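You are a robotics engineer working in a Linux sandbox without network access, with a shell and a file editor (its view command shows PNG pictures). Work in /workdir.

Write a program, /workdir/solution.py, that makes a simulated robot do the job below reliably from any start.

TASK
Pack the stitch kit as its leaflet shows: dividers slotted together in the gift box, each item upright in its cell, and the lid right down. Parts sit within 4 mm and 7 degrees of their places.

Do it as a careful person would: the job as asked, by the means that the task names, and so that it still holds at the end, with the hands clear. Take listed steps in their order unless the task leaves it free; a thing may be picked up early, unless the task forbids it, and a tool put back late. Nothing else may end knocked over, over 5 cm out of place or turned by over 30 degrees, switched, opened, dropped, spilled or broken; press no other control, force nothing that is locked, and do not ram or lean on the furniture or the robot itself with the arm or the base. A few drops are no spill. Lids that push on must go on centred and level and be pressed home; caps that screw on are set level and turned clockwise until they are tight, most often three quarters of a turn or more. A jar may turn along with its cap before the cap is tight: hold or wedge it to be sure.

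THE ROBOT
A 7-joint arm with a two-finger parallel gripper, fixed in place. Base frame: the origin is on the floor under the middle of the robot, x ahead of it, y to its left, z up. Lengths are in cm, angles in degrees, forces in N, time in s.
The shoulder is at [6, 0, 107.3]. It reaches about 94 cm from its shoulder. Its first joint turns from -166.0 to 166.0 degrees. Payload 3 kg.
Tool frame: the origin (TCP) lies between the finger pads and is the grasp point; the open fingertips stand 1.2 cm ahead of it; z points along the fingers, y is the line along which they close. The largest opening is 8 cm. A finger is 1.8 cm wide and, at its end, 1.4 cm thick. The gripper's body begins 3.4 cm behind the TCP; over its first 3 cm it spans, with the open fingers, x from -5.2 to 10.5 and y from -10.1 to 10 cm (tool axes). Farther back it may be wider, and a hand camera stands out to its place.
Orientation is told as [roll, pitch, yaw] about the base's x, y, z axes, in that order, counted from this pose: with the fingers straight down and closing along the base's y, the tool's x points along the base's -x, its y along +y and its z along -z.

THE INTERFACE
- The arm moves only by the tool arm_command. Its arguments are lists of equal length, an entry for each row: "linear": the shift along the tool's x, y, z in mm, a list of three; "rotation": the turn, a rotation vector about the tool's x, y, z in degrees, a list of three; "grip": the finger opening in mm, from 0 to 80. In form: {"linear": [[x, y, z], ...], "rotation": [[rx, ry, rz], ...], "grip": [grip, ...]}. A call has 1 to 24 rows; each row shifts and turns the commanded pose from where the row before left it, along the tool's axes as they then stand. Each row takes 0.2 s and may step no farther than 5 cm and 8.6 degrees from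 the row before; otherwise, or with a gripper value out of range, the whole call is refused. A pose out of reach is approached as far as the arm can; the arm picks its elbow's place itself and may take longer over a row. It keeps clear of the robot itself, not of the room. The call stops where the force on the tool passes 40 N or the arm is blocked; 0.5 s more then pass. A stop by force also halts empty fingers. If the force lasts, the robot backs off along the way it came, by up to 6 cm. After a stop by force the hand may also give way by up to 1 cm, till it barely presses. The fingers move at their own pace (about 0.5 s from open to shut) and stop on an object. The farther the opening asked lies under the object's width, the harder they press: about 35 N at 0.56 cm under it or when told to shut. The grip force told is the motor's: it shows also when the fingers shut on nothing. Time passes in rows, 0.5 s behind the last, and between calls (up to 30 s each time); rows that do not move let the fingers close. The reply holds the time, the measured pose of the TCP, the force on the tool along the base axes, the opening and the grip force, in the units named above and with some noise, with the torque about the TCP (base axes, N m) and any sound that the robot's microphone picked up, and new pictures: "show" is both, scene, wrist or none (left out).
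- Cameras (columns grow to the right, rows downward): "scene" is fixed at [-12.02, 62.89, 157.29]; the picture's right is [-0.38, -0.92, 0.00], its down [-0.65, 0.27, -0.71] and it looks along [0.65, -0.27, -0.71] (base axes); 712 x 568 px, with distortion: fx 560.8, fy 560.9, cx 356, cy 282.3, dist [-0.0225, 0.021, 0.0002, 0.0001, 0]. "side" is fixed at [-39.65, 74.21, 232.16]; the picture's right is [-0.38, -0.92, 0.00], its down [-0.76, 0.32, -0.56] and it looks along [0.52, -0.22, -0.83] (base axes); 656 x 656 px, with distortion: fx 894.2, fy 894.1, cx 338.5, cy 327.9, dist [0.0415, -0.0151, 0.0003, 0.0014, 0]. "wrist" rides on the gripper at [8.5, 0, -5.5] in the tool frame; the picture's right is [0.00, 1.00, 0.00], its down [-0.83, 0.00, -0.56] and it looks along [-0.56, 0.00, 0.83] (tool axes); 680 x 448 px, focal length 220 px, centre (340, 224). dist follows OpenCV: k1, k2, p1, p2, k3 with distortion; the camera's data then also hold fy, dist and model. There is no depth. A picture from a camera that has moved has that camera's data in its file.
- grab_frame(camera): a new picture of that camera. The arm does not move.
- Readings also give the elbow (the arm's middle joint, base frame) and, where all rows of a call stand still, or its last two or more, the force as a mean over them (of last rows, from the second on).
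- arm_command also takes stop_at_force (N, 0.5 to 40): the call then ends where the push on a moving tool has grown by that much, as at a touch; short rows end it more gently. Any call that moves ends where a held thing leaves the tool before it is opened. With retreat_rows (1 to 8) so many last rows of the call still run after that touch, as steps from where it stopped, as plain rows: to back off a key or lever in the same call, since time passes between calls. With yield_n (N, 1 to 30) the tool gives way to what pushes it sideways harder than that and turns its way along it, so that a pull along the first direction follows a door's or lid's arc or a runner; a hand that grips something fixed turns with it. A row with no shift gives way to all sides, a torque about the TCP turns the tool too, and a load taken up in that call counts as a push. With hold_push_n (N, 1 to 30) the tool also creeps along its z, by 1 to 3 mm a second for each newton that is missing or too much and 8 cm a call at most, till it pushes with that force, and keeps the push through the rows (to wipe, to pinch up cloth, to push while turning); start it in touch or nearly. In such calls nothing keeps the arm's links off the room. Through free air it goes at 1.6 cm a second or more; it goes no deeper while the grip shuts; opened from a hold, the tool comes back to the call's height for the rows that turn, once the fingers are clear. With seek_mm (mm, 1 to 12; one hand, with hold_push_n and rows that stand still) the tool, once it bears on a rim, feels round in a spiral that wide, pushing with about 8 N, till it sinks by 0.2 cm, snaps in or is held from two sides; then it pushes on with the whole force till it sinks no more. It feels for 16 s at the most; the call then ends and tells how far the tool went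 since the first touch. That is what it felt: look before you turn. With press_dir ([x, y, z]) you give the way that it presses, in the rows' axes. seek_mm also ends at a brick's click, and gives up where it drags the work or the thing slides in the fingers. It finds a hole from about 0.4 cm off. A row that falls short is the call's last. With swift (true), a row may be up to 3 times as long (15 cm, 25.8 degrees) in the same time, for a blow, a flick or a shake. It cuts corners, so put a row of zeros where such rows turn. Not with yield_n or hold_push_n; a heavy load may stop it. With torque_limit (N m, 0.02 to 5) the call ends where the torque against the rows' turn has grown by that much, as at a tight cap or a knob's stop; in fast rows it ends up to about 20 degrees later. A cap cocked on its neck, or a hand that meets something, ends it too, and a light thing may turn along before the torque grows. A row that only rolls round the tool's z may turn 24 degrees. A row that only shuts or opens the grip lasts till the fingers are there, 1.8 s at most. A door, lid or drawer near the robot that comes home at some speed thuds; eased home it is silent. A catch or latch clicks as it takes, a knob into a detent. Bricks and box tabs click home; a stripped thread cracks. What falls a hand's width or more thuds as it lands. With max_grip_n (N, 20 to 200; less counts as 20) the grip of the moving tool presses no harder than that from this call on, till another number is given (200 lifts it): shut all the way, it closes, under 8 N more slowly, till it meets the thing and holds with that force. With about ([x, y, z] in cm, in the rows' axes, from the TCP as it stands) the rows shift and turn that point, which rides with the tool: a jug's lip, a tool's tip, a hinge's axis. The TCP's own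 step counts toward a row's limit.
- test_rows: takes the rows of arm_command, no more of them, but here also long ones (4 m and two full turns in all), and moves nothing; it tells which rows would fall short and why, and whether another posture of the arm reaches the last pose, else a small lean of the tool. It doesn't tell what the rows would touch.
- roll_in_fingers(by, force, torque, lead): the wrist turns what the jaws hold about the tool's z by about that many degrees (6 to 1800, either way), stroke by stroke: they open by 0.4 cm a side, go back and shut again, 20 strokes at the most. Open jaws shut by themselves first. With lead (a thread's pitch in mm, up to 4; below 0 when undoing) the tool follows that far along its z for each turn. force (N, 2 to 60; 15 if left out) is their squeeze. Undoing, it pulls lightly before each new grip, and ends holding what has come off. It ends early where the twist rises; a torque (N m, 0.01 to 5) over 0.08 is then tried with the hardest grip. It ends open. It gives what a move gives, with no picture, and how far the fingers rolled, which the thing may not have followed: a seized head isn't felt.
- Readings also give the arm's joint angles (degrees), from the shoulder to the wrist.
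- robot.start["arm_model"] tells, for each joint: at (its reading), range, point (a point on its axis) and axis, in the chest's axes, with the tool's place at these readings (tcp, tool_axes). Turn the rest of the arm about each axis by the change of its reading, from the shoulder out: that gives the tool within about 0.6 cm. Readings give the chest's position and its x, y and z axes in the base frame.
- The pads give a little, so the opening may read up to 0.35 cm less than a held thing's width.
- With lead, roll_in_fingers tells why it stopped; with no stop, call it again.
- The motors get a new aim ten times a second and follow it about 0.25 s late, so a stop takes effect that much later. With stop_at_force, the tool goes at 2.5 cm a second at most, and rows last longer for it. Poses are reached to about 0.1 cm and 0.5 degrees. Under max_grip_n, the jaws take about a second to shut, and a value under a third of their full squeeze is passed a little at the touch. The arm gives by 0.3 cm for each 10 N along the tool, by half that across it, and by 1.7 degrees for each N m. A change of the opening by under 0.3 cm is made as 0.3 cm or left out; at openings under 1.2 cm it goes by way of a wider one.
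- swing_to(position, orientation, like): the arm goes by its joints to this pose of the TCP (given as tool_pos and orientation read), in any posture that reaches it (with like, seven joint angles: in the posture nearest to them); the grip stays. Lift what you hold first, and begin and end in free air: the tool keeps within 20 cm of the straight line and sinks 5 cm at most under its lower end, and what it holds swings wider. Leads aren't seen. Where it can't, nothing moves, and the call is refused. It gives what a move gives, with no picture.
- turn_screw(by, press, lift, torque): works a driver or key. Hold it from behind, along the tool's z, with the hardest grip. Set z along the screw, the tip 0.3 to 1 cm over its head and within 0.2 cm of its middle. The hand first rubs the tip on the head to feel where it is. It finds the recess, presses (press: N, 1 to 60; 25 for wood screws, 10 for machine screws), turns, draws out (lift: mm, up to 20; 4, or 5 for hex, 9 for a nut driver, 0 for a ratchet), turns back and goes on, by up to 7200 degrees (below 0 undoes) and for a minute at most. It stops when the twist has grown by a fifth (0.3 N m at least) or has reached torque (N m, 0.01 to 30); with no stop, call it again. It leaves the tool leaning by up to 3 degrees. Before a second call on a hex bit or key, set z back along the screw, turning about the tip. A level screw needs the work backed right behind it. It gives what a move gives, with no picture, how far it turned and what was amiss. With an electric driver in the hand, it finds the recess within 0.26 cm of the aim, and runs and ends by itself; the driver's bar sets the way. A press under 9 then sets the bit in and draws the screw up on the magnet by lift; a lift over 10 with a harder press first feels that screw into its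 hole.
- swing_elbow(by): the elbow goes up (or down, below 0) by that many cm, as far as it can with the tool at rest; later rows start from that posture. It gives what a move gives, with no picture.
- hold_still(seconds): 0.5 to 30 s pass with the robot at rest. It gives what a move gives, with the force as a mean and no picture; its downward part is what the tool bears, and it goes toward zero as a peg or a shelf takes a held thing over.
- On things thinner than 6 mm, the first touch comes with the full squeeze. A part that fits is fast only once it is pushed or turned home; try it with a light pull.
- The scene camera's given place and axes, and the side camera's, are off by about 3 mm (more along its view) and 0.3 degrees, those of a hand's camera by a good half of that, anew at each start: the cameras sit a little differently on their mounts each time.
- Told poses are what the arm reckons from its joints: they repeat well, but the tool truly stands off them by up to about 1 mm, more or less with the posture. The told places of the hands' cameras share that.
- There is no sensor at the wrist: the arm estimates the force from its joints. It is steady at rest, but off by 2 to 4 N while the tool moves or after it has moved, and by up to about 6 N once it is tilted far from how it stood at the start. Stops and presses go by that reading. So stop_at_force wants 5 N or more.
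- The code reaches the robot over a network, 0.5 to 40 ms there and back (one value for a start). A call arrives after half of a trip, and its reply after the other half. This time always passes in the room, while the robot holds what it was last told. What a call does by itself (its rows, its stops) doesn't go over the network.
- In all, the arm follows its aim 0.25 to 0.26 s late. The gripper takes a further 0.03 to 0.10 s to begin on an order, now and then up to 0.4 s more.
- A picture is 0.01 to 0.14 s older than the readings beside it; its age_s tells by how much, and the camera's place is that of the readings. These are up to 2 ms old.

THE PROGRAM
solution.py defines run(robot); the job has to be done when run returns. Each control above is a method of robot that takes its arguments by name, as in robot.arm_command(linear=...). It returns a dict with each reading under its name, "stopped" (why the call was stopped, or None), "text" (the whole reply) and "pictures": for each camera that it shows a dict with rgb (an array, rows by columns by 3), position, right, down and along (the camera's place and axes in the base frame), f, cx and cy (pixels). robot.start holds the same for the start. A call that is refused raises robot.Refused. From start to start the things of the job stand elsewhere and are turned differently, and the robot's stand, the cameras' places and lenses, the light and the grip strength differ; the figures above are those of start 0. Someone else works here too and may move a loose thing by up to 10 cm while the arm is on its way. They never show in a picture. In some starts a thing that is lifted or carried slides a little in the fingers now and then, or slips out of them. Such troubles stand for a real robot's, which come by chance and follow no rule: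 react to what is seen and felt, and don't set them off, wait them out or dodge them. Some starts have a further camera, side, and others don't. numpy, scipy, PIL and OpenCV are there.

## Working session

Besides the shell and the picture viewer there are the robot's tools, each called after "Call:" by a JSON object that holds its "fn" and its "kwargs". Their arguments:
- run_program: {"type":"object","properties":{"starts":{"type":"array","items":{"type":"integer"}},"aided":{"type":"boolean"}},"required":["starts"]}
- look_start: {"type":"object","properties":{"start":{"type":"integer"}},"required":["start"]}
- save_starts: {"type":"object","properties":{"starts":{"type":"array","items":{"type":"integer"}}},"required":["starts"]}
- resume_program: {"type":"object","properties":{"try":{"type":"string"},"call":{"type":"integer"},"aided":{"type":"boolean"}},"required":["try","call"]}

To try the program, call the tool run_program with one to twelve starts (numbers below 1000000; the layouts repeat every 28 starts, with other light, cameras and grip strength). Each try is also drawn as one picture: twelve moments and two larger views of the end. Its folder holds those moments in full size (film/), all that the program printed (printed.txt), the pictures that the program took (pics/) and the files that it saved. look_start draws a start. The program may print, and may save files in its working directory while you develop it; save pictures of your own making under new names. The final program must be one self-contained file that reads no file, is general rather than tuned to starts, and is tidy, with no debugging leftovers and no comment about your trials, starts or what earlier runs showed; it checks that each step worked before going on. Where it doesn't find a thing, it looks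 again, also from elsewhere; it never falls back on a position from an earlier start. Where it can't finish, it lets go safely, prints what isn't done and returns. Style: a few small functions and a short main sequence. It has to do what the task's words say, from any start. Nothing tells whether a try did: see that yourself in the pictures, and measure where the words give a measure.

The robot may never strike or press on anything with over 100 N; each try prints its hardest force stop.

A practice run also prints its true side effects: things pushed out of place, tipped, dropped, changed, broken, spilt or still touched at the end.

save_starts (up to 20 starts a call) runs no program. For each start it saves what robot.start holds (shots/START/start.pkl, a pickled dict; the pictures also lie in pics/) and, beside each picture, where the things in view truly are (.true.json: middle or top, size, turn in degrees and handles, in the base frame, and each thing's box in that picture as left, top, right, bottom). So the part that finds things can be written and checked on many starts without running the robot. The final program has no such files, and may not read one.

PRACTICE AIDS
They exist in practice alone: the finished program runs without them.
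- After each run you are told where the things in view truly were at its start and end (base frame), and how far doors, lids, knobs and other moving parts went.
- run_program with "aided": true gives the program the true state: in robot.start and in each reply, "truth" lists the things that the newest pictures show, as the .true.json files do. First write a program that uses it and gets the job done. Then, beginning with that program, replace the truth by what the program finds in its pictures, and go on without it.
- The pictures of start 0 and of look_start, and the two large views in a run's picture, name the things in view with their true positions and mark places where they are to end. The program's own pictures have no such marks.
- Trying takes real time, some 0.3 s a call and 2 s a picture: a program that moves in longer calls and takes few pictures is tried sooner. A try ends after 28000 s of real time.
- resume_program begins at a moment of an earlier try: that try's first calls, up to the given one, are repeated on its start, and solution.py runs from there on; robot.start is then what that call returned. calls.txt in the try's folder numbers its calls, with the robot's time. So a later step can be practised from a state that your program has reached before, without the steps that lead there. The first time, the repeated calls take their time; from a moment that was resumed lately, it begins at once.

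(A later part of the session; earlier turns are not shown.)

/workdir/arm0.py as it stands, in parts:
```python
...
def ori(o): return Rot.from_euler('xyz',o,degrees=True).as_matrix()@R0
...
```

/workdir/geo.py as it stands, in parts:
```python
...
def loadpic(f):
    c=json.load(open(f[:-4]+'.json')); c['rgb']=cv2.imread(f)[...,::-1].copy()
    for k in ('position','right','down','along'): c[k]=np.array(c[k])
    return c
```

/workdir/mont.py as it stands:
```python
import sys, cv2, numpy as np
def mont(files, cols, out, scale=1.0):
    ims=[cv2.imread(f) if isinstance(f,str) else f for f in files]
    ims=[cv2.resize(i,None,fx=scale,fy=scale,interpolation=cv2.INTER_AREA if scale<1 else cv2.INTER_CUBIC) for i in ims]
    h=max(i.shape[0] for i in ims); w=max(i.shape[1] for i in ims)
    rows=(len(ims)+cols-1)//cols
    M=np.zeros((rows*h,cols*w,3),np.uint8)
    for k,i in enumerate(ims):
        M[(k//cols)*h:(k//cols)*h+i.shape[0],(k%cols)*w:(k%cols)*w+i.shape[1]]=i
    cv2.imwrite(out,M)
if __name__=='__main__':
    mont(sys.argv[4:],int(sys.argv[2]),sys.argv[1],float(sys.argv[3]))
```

Call:
{"fn": "run_program", "kwargs": {"starts": [1,5,8,18,26,27], "aided": true}}

```text
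start 1: the program ran to its end; ended at 35 s after 23 calls; force stops 0; side effects: none; picture: runs/006_start1/film.png
truly, at the start (base frame, cm): teal gift box middle [49.1, 42.1, 77.2], turned -45.0 degrees; long divider middle [39.6, 32.5, 76.4], turned -45.0 degrees; short divider middle [55.2, 23.3, 76.4], turned 45.0 degrees; short divider middle [58.8, 19.7, 76.4], turned 45.0 degrees; short divider middle [62.5, 16.0, 76.4], turned 45.0 degrees; short divider middle [66.2, 12.3, 76.4], turned 45.0 degrees; red thread spool middle [20.8, 69.9, 76.8], turned -65.0 degrees; yellow thread spool middle [35.6, 30.9, 76.8], turned 26.0 degrees; green thread spool middle [15.6, 60.1, 76.8], turned -59.0 degrees; blue thread spool middle [46.1, 31.5, 76.8], turned -85.0 degrees; purple thread spool middle [21.4, 61.4, 76.8], turned 11.0 degrees; black thread spool middle [31.7, 54.5, 76.8], turned -54.0 degrees; pink bead pot middle [25.2, 73.0, 76.7], turned -85.0 degrees; brass thimble middle [27.4, 52.4, 76.0], turned 157.0 degrees; orange tape measure middle [29.0, 34.8, 75.4], turned 14.0 degrees; silver pin tin middle [36.5, 74.8, 75.7], turned 103.0 degrees
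truly, at the end (base frame, cm): teal gift box middle [49.1, 42.1, 77.2], turned -45.0 degrees; long divider middle [39.6, 32.5, 76.4], turned -45.0 degrees; short divider middle [55.2, 23.3, 76.4], turned 45.0 degrees; short divider middle [58.8, 19.7, 76.4], turned 45.0 degrees; short divider middle [62.5, 16.0, 76.4], turned 45.0 degrees; short divider middle [66.2, 12.3, 76.4], turned 45.0 degrees; red thread spool middle [20.8, 69.9, 76.8], turned -65.0 degrees; yellow thread spool middle [35.6, 30.9, 76.8], turned 26.0 degrees; green thread spool middle [15.6, 60.1, 76.8], turned -59.0 degrees; blue thread spool middle [46.1, 31.5, 76.8], turned -85.0 degrees; purple thread spool middle [21.4, 61.4, 76.8], turned 11.0 degrees; black thread spool middle [31.7, 54.5, 76.8], turned -54.0 degrees; pink bead pot middle [25.2, 73.0, 76.7], turned -85.0 degrees; brass thimble middle [27.4, 52.4, 76.0], turned 157.0 degrees; orange tape measure middle [29.0, 34.8, 75.4], turned 14.0 degrees; silver pin tin middle [36.5, 74.8, 75.7], turned 103.0 degrees
go [28.67 61.27 94.92] err [-0.02 -0.03 -0.  ] [-0.1  0.1  0.2] F [-0.1, 0.6, 1.2] w 8.0 0.0 None 2.2
go [44.93 45.   94.92] err [-0.    0.05  0.06] [ 0.1 -0.1 -0. ] F [-1.1, 2.2, 1.4] w 8.0 0.1 None 3.9
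go [64.02 25.91 94.92] err [0.07 0.04 0.08] [ 0.1 -0.  -0. ] F [-0.9, 2.0, 0.3] w 8.0 0.0 None 5.8
go [67.78 28.25 83.11] err [0.05 0.05 0.06] [-0.   0.3 -0.2] F [0.1, 0.7, 0.6] w 8.0 0.0 None 7.0
go [59.29 19.77 81.11] err [-0.    0.06  0.06] [ 0.3 -0.  -0.1] F [0.4, 1.2, 1.4] w 8.0 0.1 None 8.1
go [42.38 35.38 81.5 ] err [ 0.04  0.05 -0.06] [-0.1 -0.2 -0.2] F [1.1, -0.2, 0.8] w 8.0 0.1 None 9.8
go [49.45 42.45 86.5 ] err [ 0.03  0.11 -0.02] [-0.1  0.1 -0.1] F [-0.3, -0.9, 1.4] w 8.0 0.1 None 10.9
go [47.33 43.87 86.5 ] err [0.02 0.05 0.04] [-0.  -0.1 -0.1] F [0.3, 0.3, 1.0] w 8.0 0.1 None 13.7
go [38.49 33.61 82.5 ] err [ 0.03 -0.02  0.04] [ 0.1 -0.1  0. ] F [-0.7, 0.2, 1.4] w 8.0 0.0 None 15.1
go [46.01 39.01 86.89] err [-0.   -0.01  0.05] [ 0.  -0.1  0.3] F [-0.3, -1.2, -0.4] w 8.0 0.0 None 17.9
go [50.87 40.33 86.5 ] err [0.03 0.07 0.06] [-0.1 -0.1  0.2] F [-0.6, -0.4, 0.7] w 8.0 0.1 None 20.7
go [20.39 67.94 88.  ] err [ 0.05 -0.02  0.09] [-0.3 -0.  -0.1] F [-0.2, -0.3, 1.6] w 8.0 0.1 None 23.2
go [20.39 67.94 84.  ] err [-0.09  0.08  0.08] [0.  0.  0.1] F [-0.8, -0.1, 3.0] w 8.0 0.0 None 23.9
go [20.39 67.94 88.  ] err [-0.05 -0.03  0.02] [-0.  -0.1  0.1] F [0.3, -0.3, 0.7] w 8.0 0.0 None 24.6
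go [34.22 29.46 88.  ] err [ 0.01 -0.05  0.02] [0.1 0.2 0.1] F [-1.0, 0.2, 0.6] w 8.0 0.1 None 27.1
go [34.22 29.46 84.  ] err [-0.04  0.05  0.01] [ 0.1 -0.1  0.1] F [-0.6, -0.4, 1.9] w 8.0 0.1 None 28.0
go [34.22 29.46 88.  ] err [-0.06  0.    0.03] [ 0.3 -0.1  0.1] F [-0.8, -0.3, 1.0] w 8.0 0.0 None 28.7
go [26.64 50.55 88.  ] err [-0.04  0.07  0.04] [-0.4  0.1  0. ] F [0.4, 0.0, 1.1] w 8.0 0.1 None 30.2
go [26.64 50.55 84.  ] err [-0.04  0.11  0.06] [-0.1  0.  -0.1] F [1.0, 0.4, 2.3] w 8.0 0.1 None 30.9
go [26.64 50.55 88.  ] err [-0.02  0.01 -0.01] [-0.1  0.  -0.1] F [0.6, 1.2, 0.5] w 8.0 0.1 None 31.6
go [27.9  33.13 88.  ] err [-0.01 -0.02  0.03] [0.4 0.  0.2] F [0.0, 1.3, 1.1] w 8.0 0.1 None 32.9
go [27.9  33.13 84.  ] err [0.02 0.01 0.05] [0.  0.  0.2] F [1.0, 0.4, 1.0] w 8.0 0.2 None 33.6
go [27.9  33.13 88.  ] err [-0.04  0.05  0.06] [0.1 0.  0.2] F [0.0, -0.5, -0.2] w 8.0 0.0 None 34.5

start 5: the program ran to its end; ended at 25 s after 14 calls; force stops 0; side effects: none; picture: runs/006_start5/film.png
truly, at the start (base frame, cm): teal gift box middle [56.2, 42.1, 77.2], turned -45.0 degrees; long divider middle [46.7, 32.5, 76.4], turned -45.0 degrees; short divider middle [62.2, 23.3, 76.4], turned 45.0 degrees; short divider middle [65.9, 19.7, 76.4], turned 45.0 degrees; short divider middle [69.6, 16.0, 76.4], turned 45.0 degrees; short divider middle [73.3, 12.3, 76.4], turned 45.0 degrees; red thread spool middle [22.1, 62.1, 76.8], turned -28.0 degrees; yellow thread spool middle [33.2, 56.9, 76.8], turned -81.0 degrees; green thread spool middle [16.9, 55.6, 76.8], turned -128.0 degrees; blue thread spool middle [37.3, 65.5, 76.8], turned -23.0 degrees; purple thread spool middle [33.2, 39.5, 76.8], turned 111.0 degrees; black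 thread spool middle [29.0, 67.0, 76.8], turned 154.0 degrees; pink bead pot middle [42.4, 69.9, 76.7], turned -97.0 degrees; brass thimble middle [34.7, 33.5, 74.8], turned -47.0 degrees; orange tape measure middle [33.9, 73.8, 75.7], turned -11.0 degrees; silver pin tin middle [50.4, 35.0, 75.7], turned 151.0 degrees
truly, at the end (base frame, cm): teal gift box middle [56.2, 42.1, 77.2], turned -45.0 degrees; long divider middle [46.7, 32.5, 76.4], turned -45.0 degrees; short divider middle [62.2, 23.3, 76.4], turned 45.0 degrees; short divider middle [65.9, 19.7, 76.4], turned 45.0 degrees; short divider middle [69.6, 16.0, 76.4], turned 45.0 degrees; short divider middle [73.3, 12.3, 76.4], turned 45.0 degrees; red thread spool middle [22.1, 62.1, 76.8], turned -28.0 degrees; yellow thread spool middle [33.2, 56.9, 76.8], turned -81.0 degrees; green thread spool middle [16.9, 55.6, 76.8], turned -128.0 degrees; blue thread spool middle [37.3, 65.5, 76.8], turned -23.0 degrees; purple thread spool middle [33.2, 39.5, 76.8], turned 111.0 degrees; black thread spool middle [29.0, 67.0, 76.8], turned 154.0 degrees; pink bead pot middle [42.4, 69.9, 76.7], turned -97.0 degrees; brass thimble middle [34.7, 33.5, 74.8], turned -47.0 degrees; orange tape measure middle [33.9, 73.8, 75.7], turned -11.0 degrees; silver pin tin middle [50.4, 35.0, 75.7], turned 151.0 degrees
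go [35.77 61.27 94.92] err [-0.01 -0.02  0.07] [-0.2  0.1  0.1] F [2.4, 1.7, -0.7] w 8.0 0.1 None 2.2
go [52.03 45.   94.92] err [-0.01 -0.04  0.01] [ 0.1  0.2 -0.1] F [1.3, 1.6, 0.9] w 8.0 0.1 None 3.9
go [71.12 25.91 94.92] err [-0.01  0.04 -0.  ] [-0.   0.3 -0.1] F [3.1, 2.2, 0.5] w 8.0 0.0 None 5.9
go [74.88 28.25 83.11] err [ 0.01 -0.02 -0.01] [-0.1  0.1 -0.1] F [0.8, 0.5, 1.3] w 8.0 0.0 None 7.2
go [66.39 19.77 81.11] err [-0.04  0.03  0.03] [ 0.1 -0.2 -0.1] F [2.2, 3.4, -0.2] w 8.0 0.0 None 8.3
go [49.48 35.38 81.5 ] err [-0.03  0.02  0.05] [-0.2 -0.2  0.1] F [3.6, 1.2, 0.0] w 8.0 0.0 None 10.0
go [56.55 42.45 86.5 ] err [ 0.06 -0.01  0.05] [-0.3  0.1  0.2] F [0.3, 0.6, 0.9] w 8.0 0.1 None 11.2
go [54.43 43.87 86.5 ] err [-0.05 -0.01 -0.02] [-0.   0.1  0. ] F [2.8, 0.8, 0.8] w 8.0 0.0 None 13.9
go [45.59 33.61 82.5 ] err [-0.05 -0.06  0.03] [ 0.2 -0.1 -0. ] F [2.0, 2.7, 1.2] w 8.0 0.1 None 15.2
go [53.11 39.01 86.89] err [-0.    0.02  0.02] [-0.1  0.   0.1] F [1.5, -0.3, -1.3] w 8.0 0.0 None 18.0
go [57.97 40.33 86.5 ] err [ 0.04 -0.06 -0.01] [0.1 0.1 0.4] F [1.4, -0.5, 0.6] w 8.0 0.0 None 20.7
go [33.4  31.98 88.  ] err [-0.07 -0.03  0.07] [ 0.3 -0.3 -0.2] F [2.1, 2.2, 0.0] w 8.0 0.1 None 23.5
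go [33.4  31.98 84.  ] err [-0.03  0.01  0.11] [-0.1 -0.1 -0. ] F [1.3, 0.6, 0.8] w 8.0 0.0 None 24.2
go [33.4  31.98 88.  ] err [-0.09 -0.09  0.12] [ 0.1 -0.1 -0. ] F [3.2, 1.8, -1.0] w 8.0 0.1 None 24.9

start 8: the program ran to its end; ended at 31 s after 20 calls; force stops 0; side effects: none; picture: runs/006_start8/film.png
truly, at the start (base frame, cm): teal gift box middle [49.1, 42.1, 77.2], turned -45.0 degrees; long divider middle [39.6, 32.5, 76.4], turned -45.0 degrees; short divider middle [55.2, 23.3, 76.4], turned 45.0 degrees; short divider middle [58.8, 19.7, 76.4], turned 45.0 degrees; short divider middle [62.5, 16.0, 76.4], turned 45.0 degrees; short divider middle [66.2, 12.3, 76.4], turned 45.0 degrees; red thread spool middle [27.3, 63.8, 76.8], turned -46.0 degrees; yellow thread spool middle [19.4, 63.6, 76.8], turned 75.0 degrees; green thread spool middle [18.7, 47.9, 76.8], turned 75.0 degrees; blue thread spool middle [24.5, 68.9, 76.8], turned 19.0 degrees; purple thread spool middle [9.6, 63.6, 75.4], turned 42.0 degrees; black thread spool middle [42.2, 64.8, 76.8], turned 40.0 degrees; pink bead pot middle [42.8, 75.6, 75.5], turned -44.0 degrees; brass thimble middle [54.4, 29.4, 76.0], turned -106.0 degrees; orange tape measure middle [13.6, 54.9, 75.7], turned 1.0 degrees; silver pin tin middle [34.1, 66.5, 75.7], turned -175.0 degrees
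truly, at the end (base frame, cm): teal gift box middle [49.1, 42.1, 77.2], turned -45.0 degrees; long divider middle [39.6, 32.5, 76.4], turned -45.0 degrees; short divider middle [55.2, 23.3, 76.4], turned 45.0 degrees; short divider middle [58.8, 19.7, 76.4], turned 45.0 degrees; short divider middle [62.5, 16.0, 76.4], turned 45.0 degrees; short divider middle [66.2, 12.3, 76.4], turned 45.0 degrees; red thread spool middle [27.3, 63.8, 76.8], turned -46.0 degrees; yellow thread spool middle [19.4, 63.6, 76.8], turned 75.0 degrees; green thread spool middle [18.7, 47.9, 76.8], turned 75.0 degrees; blue thread spool middle [24.5, 68.9, 76.8], turned 19.0 degrees; purple thread spool middle [9.6, 63.6, 75.4], turned 42.0 degrees; black thread spool middle [42.2, 64.8, 76.8], turned 40.0 degrees; pink bead pot middle [42.8, 75.6, 75.5], turned -44.0 degrees; brass thimble middle [54.4, 29.4, 76.0], turned -106.0 degrees; orange tape measure middle [13.6, 54.9, 75.7], turned 1.0 degrees; silver pin tin middle [34.1, 66.5, 75.7], turned -175.0 degrees
go [28.67 61.27 94.92] err [ 0.06 -0.02  0.06] [-0.3 -0.4  0.1] F [1.4, -0.2, 0.7] w 8.01 0.0 None 2.8
go [44.93 45.   94.92] err [-0.01 -0.04  0.04] [ 0.1 -0.1 -0. ] F [0.7, 1.2, 0.4] w 8.01 0.1 None 4.5
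go [64.02 25.91 94.92] err [-0.02 -0.01  0.01] [ 0.1 -0.1 -0. ] F [0.3, 1.8, -0.3] w 8.01 0.1 None 6.5
go [67.78 28.25 83.11] err [-0.01  0.06 -0.04] [-0.2 -0.1  0.1] F [0.0, 2.3, 0.8] w 8.01 0.0 None 7.7
go [59.29 19.77 81.11] err [ 0.05 -0.01  0.  ] [ 0.2 -0.2 -0. ] F [1.1, 1.4, -0.1] w 8.01 0.1 None 9.0
go [42.38 35.38 81.5 ] err [0.04 0.06 0.  ] [-0.1 -0.1 -0.1] F [2.0, 0.5, -0.1] w 8.01 0.1 None 10.7
go [49.45 42.45 86.5 ] err [0.02 0.05 0.01] [-0.1  0.2 -0. ] F [0.0, 1.0, -1.0] w 8.01 0.0 None 11.8
go [47.33 43.87 86.5 ] err [-0.02  0.04  0.04] [ 0.3 -0.1 -0.1] F [1.4, 0.8, -0.5] w 8.01 0.0 None 14.5
go [38.49 33.61 82.5 ] err [-0.02 -0.   -0.02] [ 0.1 -0.3  0.1] F [1.5, 1.7, 0.6] w 8.01 0.0 None 15.9
go [46.01 39.01 86.89] err [-0.   -0.06 -0.08] [ 0.  -0.1  0.1] F [0.9, -0.5, -1.6] w 8.01 0.0 None 18.6
go [50.87 40.33 86.5 ] err [-0.05 -0.02 -0.01] [-0.1  0.2  0.4] F [0.1, 0.2, -1.1] w 8.01 0.0 None 21.3
go [18.99 61.64 88.  ] err [ 0.03 -0.09  0.07] [ 0.1 -0.2 -0.3] F [1.4, -0.3, -0.7] w 8.01 0.0 None 23.7
go [18.99 61.64 84.  ] err [-0.09 -0.    0.05] [ 0.2 -0.   0.1] F [0.1, 0.2, -0.7] w 8.01 0.0 None 24.4
go [18.99 61.64 88.  ] err [ 0.   -0.1   0.02] [ 0.3 -0.1 -0. ] F [-0.1, 0.4, -0.2] w 8.01 0.0 None 25.1
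go [ 9.49 61.6  88.  ] err [-0.04 -0.02  0.07] [ 0.2 -0.1 -0.1] F [0.9, 2.2, -0.3] w 8.01 0.1 None 26.2
go [ 9.49 61.6  84.  ] err [ 0.   -0.02  0.08] [ 0.2 -0.  -0.2] F [0.8, 0.8, -0.3] w 8.01 0.1 None 26.9
go [ 9.49 61.6  88.  ] err [-0.06 -0.06  0.04] [ 0.3 -0.  -0.2] F [1.4, 0.8, 0.4] w 8.01 0.0 None 27.6
go [39.7  69.23 88.  ] err [-0.01 -0.07  0.08] [ 0.  0. -0.] F [0.5, 1.1, 0.7] w 8.01 0.1 None 29.6
go [39.7  69.23 84.  ] err [-0.02 -0.02  0.  ] [-0.  -0.1 -0. ] F [1.0, 2.6, -0.8] w 8.01 0.0 None 30.4
go [39.7  69.23 88.  ] err [-0.02 -0.07  0.09] [-0.  -0.1 -0. ] F [1.1, 2.1, -0.5] w 8.01 0.1 None 31.3

start 18: the program ran to its end; ended at 35 s after 23 calls; force stops 0; side effects: none; picture: runs/006_start18/film.png
truly, at the start (base frame, cm): teal gift box middle [52.7, 31.5, 77.2], turned -45.0 degrees; long divider middle [43.1, 21.9, 76.4], turned -45.0 degrees; short divider middle [58.7, 12.7, 76.4], turned 45.0 degrees; short divider middle [62.4, 9.1, 76.4], turned 45.0 degrees; short divider middle [66.0, 5.4, 76.4], turned 45.0 degrees; short divider middle [69.7, 1.7, 76.4], turned 45.0 degrees; red thread spool middle [45.1, 65.9, 75.4], turned -39.0 degrees; yellow thread spool middle [25.4, 58.9, 76.8], turned 157.0 degrees; green thread spool middle [21.6, 43.6, 76.8], turned -80.0 degrees; blue thread spool middle [19.9, 53.4, 76.8], turned 27.0 degrees; purple thread spool middle [40.5, 55.4, 76.8], turned -180.0 degrees; black thread spool middle [41.2, 46.9, 76.8], turned 3.0 degrees; pink bead pot middle [35.9, 24.0, 76.7], turned 51.0 degrees; brass thimble middle [37.3, 63.2, 76.0], turned -147.0 degrees; orange tape measure middle [36.2, 43.3, 75.7], turned 53.0 degrees; silver pin tin middle [30.5, 36.9, 75.7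], turned 149.0 degrees
truly, at the end (base frame, cm): teal gift box middle [52.7, 31.5, 77.2], turned -45.0 degrees; long divider middle [43.1, 21.9, 76.4], turned -45.0 degrees; short divider middle [58.7, 12.7, 76.4], turned 45.0 degrees; short divider middle [62.4, 9.1, 76.4], turned 45.0 degrees; short divider middle [66.0, 5.4, 76.4], turned 45.0 degrees; short divider middle [69.7, 1.7, 76.4], turned 45.0 degrees; red thread spool middle [45.1, 65.9, 75.4], turned -39.0 degrees; yellow thread spool middle [25.4, 58.9, 76.8], turned 157.0 degrees; green thread spool middle [21.6, 43.6, 76.8], turned -80.0 degrees; blue thread spool middle [19.9, 53.4, 76.8], turned 27.0 degrees; purple thread spool middle [40.5, 55.4, 76.8], turned -180.0 degrees; black thread spool middle [41.2, 46.9, 76.8], turned 3.0 degrees; pink bead pot middle [35.9, 24.0, 76.7], turned 51.0 degrees; brass thimble middle [37.3, 63.2, 76.0], turned -147.0 degrees; orange tape measure middle [36.2, 43.3, 75.7], turned 53.0 degrees; silver pin tin middle [30.5, 36.9, 75.7], turned 149.0 degrees
go [32.27 50.67 94.92] err [0.02 0.   0.03] [-0.   0.1 -0.1] F [2.9, -1.4, 0.8] w 8.01 0.1 None 2.6
go [48.53 34.4  94.92] err [0.08 0.02 0.03] [ 0.1  0.1 -0.2] F [1.1, 1.0, 1.4] w 8.01 0.0 None 4.3
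go [67.62 15.31 94.92] err [ 0.02 -0.1   0.09] [ 0.1  0.1 -0.2] F [2.0, 0.1, -1.0] w 8.01 0.0 None 6.3
go [71.38 17.65 83.11] err [0.06 0.03 0.04] [-0.1  0.3 -0.1] F [2.3, -1.4, 2.8] w 8.01 0.0 None 7.4
go [62.89  9.17 81.11] err [ 0.02 -0.02 -0.02] [ 0.1 -0.2  0. ] F [1.5, 0.7, 2.2] w 8.01 0.0 None 8.5
go [45.98 24.78 81.5 ] err [ 0.04 -0.02  0.01] [-0.1 -0.3 -0.1] F [0.7, -2.4, 1.2] w 8.01 0.1 None 10.3
go [53.05 31.85 86.5 ] err [0.01 0.04 0.08] [-0.1 -0.   0. ] F [0.5, -2.5, 0.8] w 8.01 0.1 None 11.4
go [50.93 33.27 86.5 ] err [ 0.07 -0.03  0.04] [-0.1  0.  -0.4] F [4.3, -0.7, 0.4] w 8.01 0.1 None 14.1
go [42.09 23.01 82.5 ] err [ 0.02 -0.1   0.03] [ 0.1 -0.1 -0.1] F [2.6, -0.8, 1.3] w 8.01 0.1 None 15.5
go [49.61 28.41 86.89] err [ 0.07 -0.09  0.05] [-0.1  0.1  0.3] F [2.3, -0.8, 0.2] w 8.01 0.0 None 18.2
go [54.47 29.73 86.5 ] err [-0.02 -0.06  0.03] [ 0.1 -0.1  0.1] F [0.8, -2.0, 2.1] w 8.01 0.0 None 20.9
go [44.08 64.18 88.  ] err [-0.08 -0.04  0.05] [ 0.1  0.2 -0.2] F [0.9, -0.9, 1.9] w 8.01 0.1 None 23.6
go [44.08 64.18 84.  ] err [ 0.01 -0.02  0.03] [ 0.1  0.1 -0. ] F [1.9, -1.6, -0.2] w 8.01 0.0 None 24.4
go [44.08 64.18 88.  ] err [ 0.09 -0.13 -0.03] [ 0.1  0.1 -0. ] F [1.4, -0.2, 1.2] w 8.01 0.1 None 25.2
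go [39.44 53.7  88.  ] err [ 0.05  0.02 -0.01] [-0.1 -0.3 -0.3] F [0.7, -1.1, 1.7] w 8.01 0.0 None 27.1
go [39.44 53.7  84.  ] err [ 0.11 -0.06 -0.02] [-0.1 -0.3 -0.3] F [2.4, 0.9, 0.2] w 8.01 0.2 None 28.5
go [39.44 53.7  88.  ] err [ 0.03 -0.09  0.01] [-0.1 -0.3 -0.3] F [1.8, -2.5, 0.3] w 8.01 0.2 None 29.3
go [36.41 61.41 88.  ] err [ 0.07 -0.01  0.02] [-0.2 -0.2 -0.3] F [2.4, -0.2, 1.1] w 8.01 0.1 None 30.2
go [36.41 61.41 84.  ] err [0.09 0.02 0.08] [-0.1 -0.2 -0.4] F [0.6, -0.7, 1.3] w 8.01 0.1 None 30.9
go [36.41 61.41 88.  ] err [ 0.06 -0.09  0.03] [ 0.  -0.2 -0.3] F [1.0, -1.1, -0.4] w 8.01 0.1 None 31.8
go [29.39 35.23 88.  ] err [ 0.08 -0.08 -0.04] [ 0.3 -0.3 -0. ] F [2.4, -0.9, 2.1] w 8.01 0.0 None 33.9
go [29.39 35.23 84.  ] err [ 0.02 -0.01  0.05] [ 0.1 -0.3  0.1] F [1.0, -1.6, 0.8] w 8.01 0.1 None 34.6
go [29.39 35.23 88.  ] err [-0.   -0.05 -0.01] [ 0.3 -0.3 -0. ] F [1.8, -1.6, -0.2] w 8.01 0.0 None 35.3

start 26: the program ran to its end; ended at 54 s after 35 calls; force stops 0; side effects: none; picture: runs/006_start26/film.png
truly, at the start (base frame, cm): teal gift box middle [63.3, 35.0, 77.2], turned -45.0 degrees; long divider middle [53.7, 25.4, 76.4], turned -45.0 degrees; short divider middle [69.3, 16.2, 76.4], turned 45.0 degrees; short divider middle [73.0, 12.6, 76.4], turned 45.0 degrees; short divider middle [76.7, 8.9, 76.4], turned 45.0 degrees; short divider middle [80.3, 5.2, 76.4], turned 45.0 degrees; red thread spool middle [50.9, 58.0, 76.8], turned -102.0 degrees; yellow thread spool middle [57.4, 59.0, 76.8], turned -14.0 degrees; green thread spool middle [39.5, 33.2, 76.8], turned -43.0 degrees; blue thread spool middle [29.1, 61.6, 75.4], turned 39.0 degrees; purple thread spool middle [56.8, 52.5, 76.8], turned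 -120.0 degrees; black thread spool middle [52.8, 32.8, 76.8], turned 96.0 degrees; pink bead pot middle [35.9, 68.9, 75.5], turned 47.0 degrees; brass thimble middle [27.6, 51.8, 76.0], turned 83.0 degrees; orange tape measure middle [35.4, 45.4, 75.7], turned -114.0 degrees; silver pin tin middle [47.7, 62.3, 75.7], turned -63.0 degrees
truly, at the end (base frame, cm): teal gift box middle [63.3, 35.0, 77.2], turned -45.0 degrees; long divider middle [53.7, 25.4, 76.4], turned -45.0 degrees; short divider middle [69.3, 16.2, 76.4], turned 45.0 degrees; short divider middle [73.0, 12.6, 76.4], turned 45.0 degrees; short divider middle [76.7, 8.9, 76.4], turned 45.0 degrees; short divider middle [80.3, 5.2, 76.4], turned 45.0 degrees; red thread spool middle [50.9, 58.0, 76.8], turned -102.0 degrees; yellow thread spool middle [57.4, 59.0, 76.8], turned -14.0 degrees; green thread spool middle [39.5, 33.2, 76.8], turned -43.0 degrees; blue thread spool middle [29.1, 61.6, 75.4], turned 39.0 degrees; purple thread spool middle [56.8, 52.5, 76.8], turned -120.0 degrees; black thread spool middle [52.8, 32.8, 76.8], turned 96.0 degrees; pink bead pot middle [35.9, 68.9, 75.5], turned 47.0 degrees; brass thimble middle [27.6, 51.8, 76.0], turned 83.0 degrees; orange tape measure middle [35.4, 45.4, 75.7], turned -114.0 degrees; silver pin tin middle [47.7, 62.3, 75.7], turned -63.0 degrees
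6] w 8.0 0.1 None 23.1
go [49.68 56.42 88.  ] err [ 0.04 -0.22  0.08] [-0.  -0.2  0.3] F [0.5, -0.1, -0.7] w 8.0 0.1 None 26.4
go [49.68 56.42 84.  ] err [-0.08 -0.07  0.01] [-0.1 -0.2  0.3] F [0.9, -1.2, -0.8] w 8.0 0.1 None 27.9
go [49.68 56.42 88.  ] err [-0.09 -0.15 -0.04] [-0.  -0.2  0.3] F [2.2, -0.4, -0.5] w 8.0 0.1 None 28.6
go [56.09 57.49 88.  ] err [-0.09 -0.14 -0.04] [-0.2 -0.1  0.1] F [0.3, -0.5, -0.3] w 8.0 0.1 None 29.5
go [56.09 57.49 84.  ] err [-0.09 -0.12 -0.05] [-0.2 -0.2  0.1] F [0.8, -0.3, -0.8] w 8.0 0.0 None 30.4
go [56.09 57.49 88.  ] err [-0.05 -0.08 -0.05] [-0.2 -0.2  0.1] F [0.0, 0.1, -0.1] w 8.0 0.1 None 31.2
go [38.08 31.79 88.  ] err [-0.03 -0.18 -0.04] [-0.1 -0.4  0.4] F [2.7, -0.3, -1.4] w 8.0 0.0 None 33.2
go [38.08 31.79 84.  ] err [-0.03 -0.15 -0.03] [-0.1 -0.3  0.4] F [1.2, 0.0, 0.7] w 8.0 0.0 None 33.9
go [38.08 31.79 88.  ] err [ 0.01 -0.19 -0.02] [-0.1 -0.4  0.3] F [0.4, -0.2, -0.7] w 8.0 0.0 None 34.7
go [28.4  59.73 88.  ] err [-0.07 -0.15 -0.02] [-0.3 -0.2  0.2] F [0.5, -1.0, 0.0] w 8.0 0.1 None 36.6
go [28.4  59.73 84.  ] err [-0.06 -0.09 -0.08] [ 0.  -0.2  0.1] F [1.0, -0.4, 1.0] w 8.0 0.1 None 37.3
go [28.4  59.73 88.  ] err [-0.13 -0.12 -0.12] [ 0.  -0.2  0.2] F [1.8, -0.4, -0.7] w 8.0 0.1 None 38.0
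go [51.16 31.65 88.  ] err [-0.03  0.02 -0.03] [ 0.3 -0.   0.3] F [0.7, -0.7, -0.3] w 8.0 0.0 None 41.1
go [51.16 31.65 84.  ] err [ 0.02 -0.12 -0.03] [ 0.3 -0.   0.2] F [0.6, -0.4, -0.2] w 8.0 0.1 None 42.5
go [51.16 31.65 88.  ] err [ 0.01 -0.11 -0.05] [-0.1 -0.2  0.3] F [0.8, -0.7, -0.9] w 8.0 0.1 None 43.3
go [35.1  67.07 88.  ] err [-0.04 -0.16 -0.02] [-0.3  0.1  0.4] F [0.7, -1.9, 0.4] w 8.0 0.0 None 45.6
go [35.1  67.07 84.  ] err [-0.13 -0.13 -0.08] [-0.1  0.2  0.3] F [0.5, -0.2, -0.2] w 8.0 0.1 None 46.4
go [35.1  67.07 88.  ] err [-0.08 -0.14 -0.09] [-0.1  0.2  0.3] F [1.1, -0.7, 0.0] w 8.0 0.0 None 47.2
go [26.83 49.95 88.  ] err [-0.07 -0.2  -0.11] [ 0.2 -0.1  0.2] F [1.4, 0.8, 0.4] w 8.0 0.0 None 48.7
go [26.83 49.95 84.  ] err [-0.05 -0.14 -0.05] [0.  0.  0.2] F [1.5, -1.0, -0.6] w 8.0 0.0 None 49.4
go [26.83 49.95 88.  ] err [-0.08 -0.17 -0.17] [0.  0.  0.3] F [0.9, -0.6, -1.3] w 8.0 0.1 None 50.1
go [46.59 60.64 88.  ] err [-0.09 -0.19 -0.02] [0.  0.  0.3] F [0.8, -0.7, -0.5] w 8.0 0.1 None 51.8
go [46.59 60.64 84.  ] err [-0.11 -0.11  0.  ] [ 0.1 -0.1  0.4] F [0.7, -0.1, -1.5] w 8.0 0.1 None 52.6
go [46.59 60.64 88.  ] err [-0.08 -0.15 -0.03] [ 0.2 -0.1  0.3] F [0.6, -0.5, 0.8] w 8.0 0.1 None 53.5

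start 27: the program ran to its end; ended at 45 s after 29 calls; force stops 0; side effects: none; picture: runs/006_start27/film.png
truly, at the start (base frame, cm): teal gift box middle [56.2, 35.0, 77.2], turned -45.0 degrees; long divider middle [46.7, 25.4, 76.4], turned -45.0 degrees; short divider middle [62.2, 16.3, 76.4], turned 45.0 degrees; short divider middle [65.9, 12.6, 76.4], turned 45.0 degrees; short divider middle [69.6, 8.9, 76.4], turned 45.0 degrees; short divider middle [73.3, 5.2, 76.4], turned 45.0 degrees; red thread spool middle [48.9, 68.0, 75.4], turned 133.0 degrees; yellow thread spool middle [48.5, 54.4, 76.8], turned -176.0 degrees; green thread spool middle [27.8, 48.3, 76.8], turned 92.0 degrees; blue thread spool middle [51.3, 15.8, 76.8], turned 152.0 degrees; purple thread spool middle [33.5, 57.4, 76.8], turned 51.0 degrees; black thread spool middle [35.0, 68.2, 76.8], turned 103.0 degrees; pink bead pot middle [39.5, 64.6, 76.7], turned -47.0 degrees; brass thimble middle [22.8, 54.4, 76.0], turned 88.0 degrees; orange tape measure middle [32.3, 36.3, 75.7], turned -97.0 degrees; silver pin tin middle [39.8, 24.2, 75.5], turned 6.0 degrees
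truly, at the end (base frame, cm): teal gift box middle [56.2, 35.0, 77.2], turned -45.0 degrees; long divider middle [46.7, 25.4, 76.4], turned -45.0 degrees; short divider middle [62.2, 16.3, 76.4], turned 45.0 degrees; short divider middle [65.9, 12.6, 76.4], turned 45.0 degrees; short divider middle [69.6, 8.9, 76.4], turned 45.0 degrees; short divider middle [73.3, 5.2, 76.4], turned 45.0 degrees; red thread spool middle [48.9, 68.0, 75.4], turned 133.0 degrees; yellow thread spool middle [48.5, 54.4, 76.8], turned -176.0 degrees; green thread spool middle [27.8, 48.3, 76.8], turned 92.0 degrees; blue thread spool middle [51.3, 15.8, 76.8], turned 152.0 degrees; purple thread spool middle [33.5, 57.4, 76.8], turned 51.0 degrees; black thread spool middle [35.0, 68.2, 76.8], turned 103.0 degrees; pink bead pot middle [39.5, 64.6, 76.7], turned -47.0 degrees; brass thimble middle [22.8, 54.4, 76.0], turned 88.0 degrees; orange tape measure middle [32.3, 36.3, 75.7], turned -97.0 degrees; silver pin tin middle [39.8, 24.2, 75.5], turned 6.0 degrees
.1  0.1] F [1.5, 1.0, -0.7] w 8.0 0.1 None 10.8
go [49.48 28.28 81.5 ] err [-0.04  0.03  0.02] [ 0.1 -0.1  0.1] F [1.5, 0.3, -0.4] w 8.0 0.0 None 12.7
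go [56.55 35.35 86.5 ] err [-0.02  0.06  0.  ] [0.1 0.1 0.1] F [0.5, 0.2, -0.9] w 8.0 0.0 None 14.0
go [54.43 36.77 86.5 ] err [-0.04  0.01  0.01] [-0.1 -0.1 -0.1] F [0.5, -1.0, 0.4] w 8.0 0.0 None 16.7
go [45.59 26.51 82.5 ] err [-0.09 -0.    0.07] [ 0.1 -0.3  0.2] F [2.0, 0.5, 0.0] w 8.0 0.1 None 18.0
go [53.11 31.91 86.89] err [-0.    0.03  0.05] [ 0.1 -0.1  0.2] F [0.3, 1.3, -0.1] w 8.0 0.0 None 20.9
go [57.97 33.23 86.5 ] err [-0.08 -0.07  0.01] [0.1 0.1 0.3] F [0.6, 1.4, -0.9] w 8.0 0.0 None 23.7
go [47.09 65.12 88.  ] err [-0.07  0.05  0.09] [ 0.1  0.1 -0.2] F [-0.1, 1.0, -1.3] w 8.0 0.0 None 26.2
go [47.09 65.12 84.  ] err [-0.08 -0.03  0.01] [0. 0. 0.] F [0.9, 1.6, -1.2] w 8.0 0.2 None 27.1
go [47.09 65.12 88.  ] err [-0.06 -0.04  0.01] [0.1 0.1 0. ] F [0.7, -0.2, -1.4] w 8.0 0.0 None 27.8
go [32.64 55.6  88.  ] err [-0.07 -0.12  0.01] [ 0.3  0.1 -0. ] F [0.3, 0.5, -0.7] w 8.0 0.0 None 29.1
go [32.64 55.6  84.  ] err [ 0.01 -0.05  0.05] [ 0.   0.3 -0. ] F [0.8, 1.1, 0.2] w 8.0 0.1 None 30.0
go [32.64 55.6  88.  ] err [-0.08  0.    0.02] [ 0.   0.3 -0. ] F [1.2, 0.5, -0.9] w 8.0 0.1 None 30.9
go [38.58 62.82 88.  ] err [-0.05 -0.    0.01] [-0.1  0.4  0. ] F [0.9, 0.7, -0.9] w 8.0 0.1 None 32.0
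go [38.58 62.82 84.  ] err [-0.06  0.02  0.01] [0.  0.2 0. ] F [2.0, 0.1, -0.7] w 8.0 0.2 None 32.9
go [38.58 62.82 88.  ] err [-0.07 -0.02 -0.07] [0.  0.2 0. ] F [0.5, 0.2, -0.3] w 8.0 0.1 None 34.4
go [22.21 52.49 88.  ] err [-0.01 -0.05 -0.01] [ 0.2 -0.1  0.1] F [0.4, 0.8, -0.5] w 8.0 0.1 None 36.0
go [22.21 52.49 84.  ] err [-0.05 -0.04 -0.02] [ 0.1 -0.   0.2] F [0.8, 0.3, 0.1] w 8.0 0.0 None 36.7
go [22.21 52.49 88.  ] err [ 0.   -0.07 -0.03] [ 0.2 -0.1  0.2] F [-0.3, 0.3, -0.1] w 8.0 0.1 None 37.6
go [31.13 34.68 88.  ] err [-0.01 -0.08 -0.01] [-0.   0.1  0.1] F [2.2, 1.7, -1.9] w 8.0 0.1 None 39.3
go [31.13 34.68 84.  ] err [-0.01 -0.03  0.03] [-0.2  0.2  0.2] F [-0.2, 0.2, -0.7] w 8.0 0.0 None 40.0
go [31.13 34.68 88.  ] err [ 0.02 -0.06 -0.01] [-0.1  0.1  0.1] F [0.7, -0.6, -1.0] w 8.0 0.1 None 40.8
go [38.17 23.04 88.  ] err [-0.   -0.03 -0.02] [-0.1 -0.1  0.3] F [0.2, 0.7, -1.3] w 8.0 0.1 None 42.8
go [38.17 23.04 84.  ] err [-0.01  0.08  0.01] [-0.1  0.   0.3] F [-1.0, -0.4, -0.2] w 8.0 0.1 None 43.6
go [38.17 23.04 88.  ] err [ 0.04  0.   -0.02] [0.  0.  0.3] F [0.5, 0.9, -2.1] w 8.0 0.0 None 45.1
```

```bash
cd /workdir; python3 -c "
import pickle
from geo import *
from arm0 import *
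from mont import mont
t=np.radians(34.2); N=np.array([[0,1,0],[-np.cos(t),0,-np.sin(t)],[-np.sin(t),0,np.cos(t)]]).T
for s in (1,26):
    L=pickle.load(open(f'runs/006_start{s}/log.pkl','rb')); E=[]
    for n,k,d in L:
        if 'wrist' in d['pictures']:
            c=d['pictures']['wrist']; R2=ori(d['orientation']); C=np.array([c['right'],c['down'],c['along']]).T
            E.append([*(R2.T@(c['position']-d['tool_pos'])),*Rot.from_matrix(N.T@R2.T@C).as_rotvec(degrees=True)])
    print(np.mean(E,0).round(3),np.std(E,0).round(3))
print(L[3][2].keys(), [t['name'] for t in L[4][2]['truth']])
I=[]
for s in (1,5,8,18,26,27):
    I+=[cv2.imread(f'runs/006_start{s}/pics/{k:03d}_wrist.png')[::-1,::-1] for k in (1,3,7)]
mont(I,3,'v/a.png',0.8)
"
```

```text
[ 8.569  0.035 -5.513  0.047 -0.023 -0.06 ] [0.033 0.044 0.026 0.053 0.04  0.034]
[ 8.573 -0.061 -5.519 -0.01   0.01   0.021] [0.049 0.039 0.02  0.028 0.032 0.03 ]
dict_keys(['stopped', 'text', 't', 'tool_pos', 'orientation', 'ft_force', 'moment', 'gripper_width', 'finger_force', 'joint angles', 'elbow', 'out of reach, approached as far as the arm can', "joints allow a turn about the tool's z of", 'chest position', 'chest axes', 'truth', 'pictures']) ['teal gift box', 'long divider', 'short divider', 'short divider', 'short divider', 'short divider', 'red thread spool', 'yellow thread spool', 'green thread spool', 'blue thread spool', 'purple thread spool', 'black thread spool', 'pink bead pot', 'brass thimble', 'orange tape measure', 'silver pin tin'][ WARN:0@0.513] global loadsave.cpp:275 findDecoder imread_('runs/006_start27/pics/003_wrist.png'): can't open/read file: check file path/integrity
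Traceback (most recent call last):
  File "<string>", line 17, in <module>
    I+=[cv2.imread(f'runs/006_start{s}/pics/{k:03d}_wrist.png')[::-1,::-1] for k in (1,3,7)]
        ~~~~~~~~~~~~~~~~~~~~~~~~~~~~~~~~~~~~~~~~~~~~~~~~~~~~~~~^^^^^^^^^^^
TypeError: 'NoneType' object is not subscriptable
```

View /workdir/v/a.png

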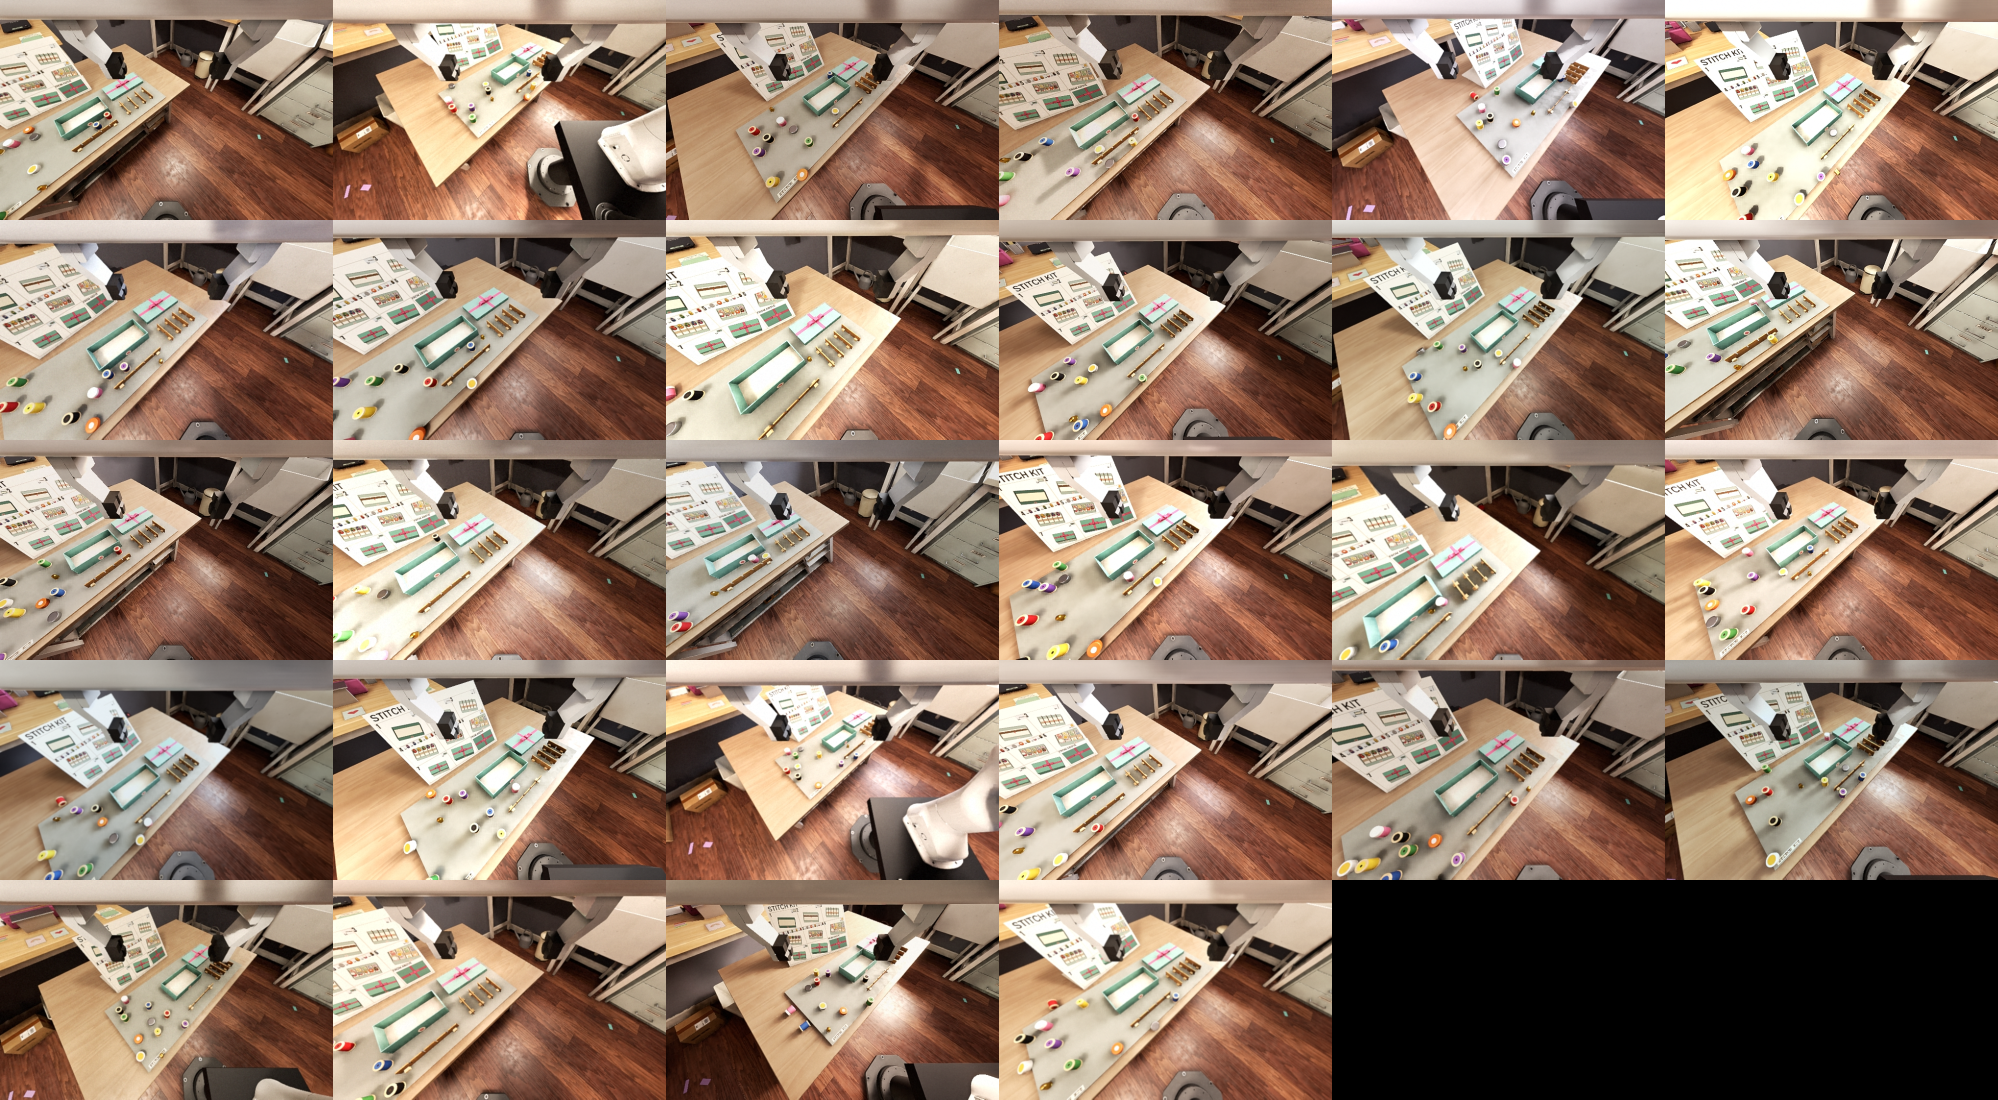

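```bash
cd /workdir; cat >> geo.py <<'EOF'
import glob
def runpics(d,cam='wrist'):
    return [loadpic(f) for f in sorted(glob.glob(f'/workdir/runs/{d}/pics/*_{cam}.png'))]
def runlog(d): return pickle.load(open(f'/workdir/runs/{d}/log.pkl','rb'))
EOF
python3 -c "
import pickle
from geo import *
from arm0 import *
from mont import mont
t=np.radians(34.2); N=np.array([[0,1,0],[-np.cos(t),0,-np.sin(t)],[-np.sin(t),0,np.cos(t)]]).T
for s in (26,):
    L=runlog(f'006_start{s}'); E=[]
    for n,k,d in L:
        if 'wrist' in d['pictures']:
            c=d['pictures']['wrist']; R2=ori(d['orientation']); C=np.array([c['right'],c['down'],c['along']]).T
            print(d['tool_pos'],d['orientation'],(c['position']-d['tool_pos']-C@N.T@[8.5,0,-5.5]).round(2),Rot.from_matrix(C@N.T@R2.T).as_rotvec(degrees=True).round(2))
print({k:v for k,v in L[3][2].items() if 'reach' in k or 'allow' in k})
I=[]
for s in (1,5,8,18,26,27):
    P=runpics(f'006_start{s}')
    I+=[P[k]['rgb'][::-1,::-1,::-1] for k in (1,3,7)]
mont(I,3,'v/a.png',0.8)
"
```

```text
[25.06, 50.01, 114.6] [0.0, 0.0, -0.1] [-0.02 -0.08  0.01] [ 0.02 -0.01  0.02]
[42.89, 54.21, 94.98] [0.2, 19.9, 45.4] [ 0.   -0.12  0.02] [ 0.02  0.02 -0.01]
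[59.1, 37.97, 94.89] [0.2, 19.9, 45.1] [ 0.01 -0.14  0.03] [ 0.07 -0.   -0.01]
[76.5, 20.56, 94.92] [0.0, 19.8, 45.0] [-0.03 -0.1   0.02] [ 0.03  0.05 -0.02]
[78.45, 20.73, 89.94] [0.0, 15.7, 45.0] [-0.02 -0.12  0.03] [ 0.07  0.03 -0.09]
[73.54, 12.67, 81.08] [-0.1, 9.8, 45.0] [-0.02 -0.11  0.01] [-0.   -0.01  0.03]
[56.71, 28.14, 81.46] [0.0, 0.0, 45.0] [-0.02 -0.13  0.03] [0.03 0.01 0.  ]
[63.69, 35.28, 86.53] [0.0, 0.1, 45.0] [-0.02 -0.12  0.02] [ 0.04 -0.   -0.  ]
[61.53, 36.69, 86.46] [0.1, 0.0, -45.0] [-0.03 -0.1   0.03] [ 0.    0.02 -0.03]
[52.73, 26.46, 82.5] [0.1, 0.0, -44.7] [-0.02 -0.12  0.04] [-0.03  0.05 -0.05]
[60.22, 31.87, 86.92] [-0.1, -14.8, 45.1] [-0.   -0.09  0.03] [ 0.    0.05 -0.02]
[65.11, 33.19, 86.47] [0.2, 0.2, 135.5] [-0.01 -0.1   0.04] [ 0.04  0.04 -0.03]
[49.6, 56.35, 84.01] [-0.2, 0.0, 52.6] [-0.   -0.09  0.04] [ 0.06 -0.01  0.01]
[56.0, 57.37, 83.95] [-0.3, 0.0, 49.0] [-0.02 -0.1   0.01] [ 0.03  0.06 -0.04]
[38.05, 31.64, 83.97] [-0.3, -0.1, 45.1] [-0.01 -0.11  0.05] [ 0.01  0.04 -0.  ]
[28.34, 59.64, 83.92] [-0.2, -0.1, 69.5] [ 0.01 -0.12  0.03] [-0.01  0.04  0.01]
[51.18, 31.53, 83.97] [0.2, -0.2, 35.2] [-0.01 -0.11  0.03] [-0.01 -0.02  0.02]
[34.97, 66.94, 83.92] [0.1, 0.2, 66.8] [-0.01 -0.11  0.01] [ 0.05  0.02 -0.  ]
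[26.78, 49.81, 83.95] [0.0, 0.0, 67.6] [-0.01 -0.11  0.03] [-0.01 -0.01 -0.01]
[46.48, 60.53, 84.0] [0.0, -0.1, 56.6] [-0.01 -0.11  0.02] [ 0.03 -0.04 -0.07]
{'out of reach, approached as far as the arm can': 'row 7 (row 7: the arm is stretched; short by 2.5 cm and 0.0 degrees)', "joints allow a turn about the tool's z of": [150.0, -180.0]}
```

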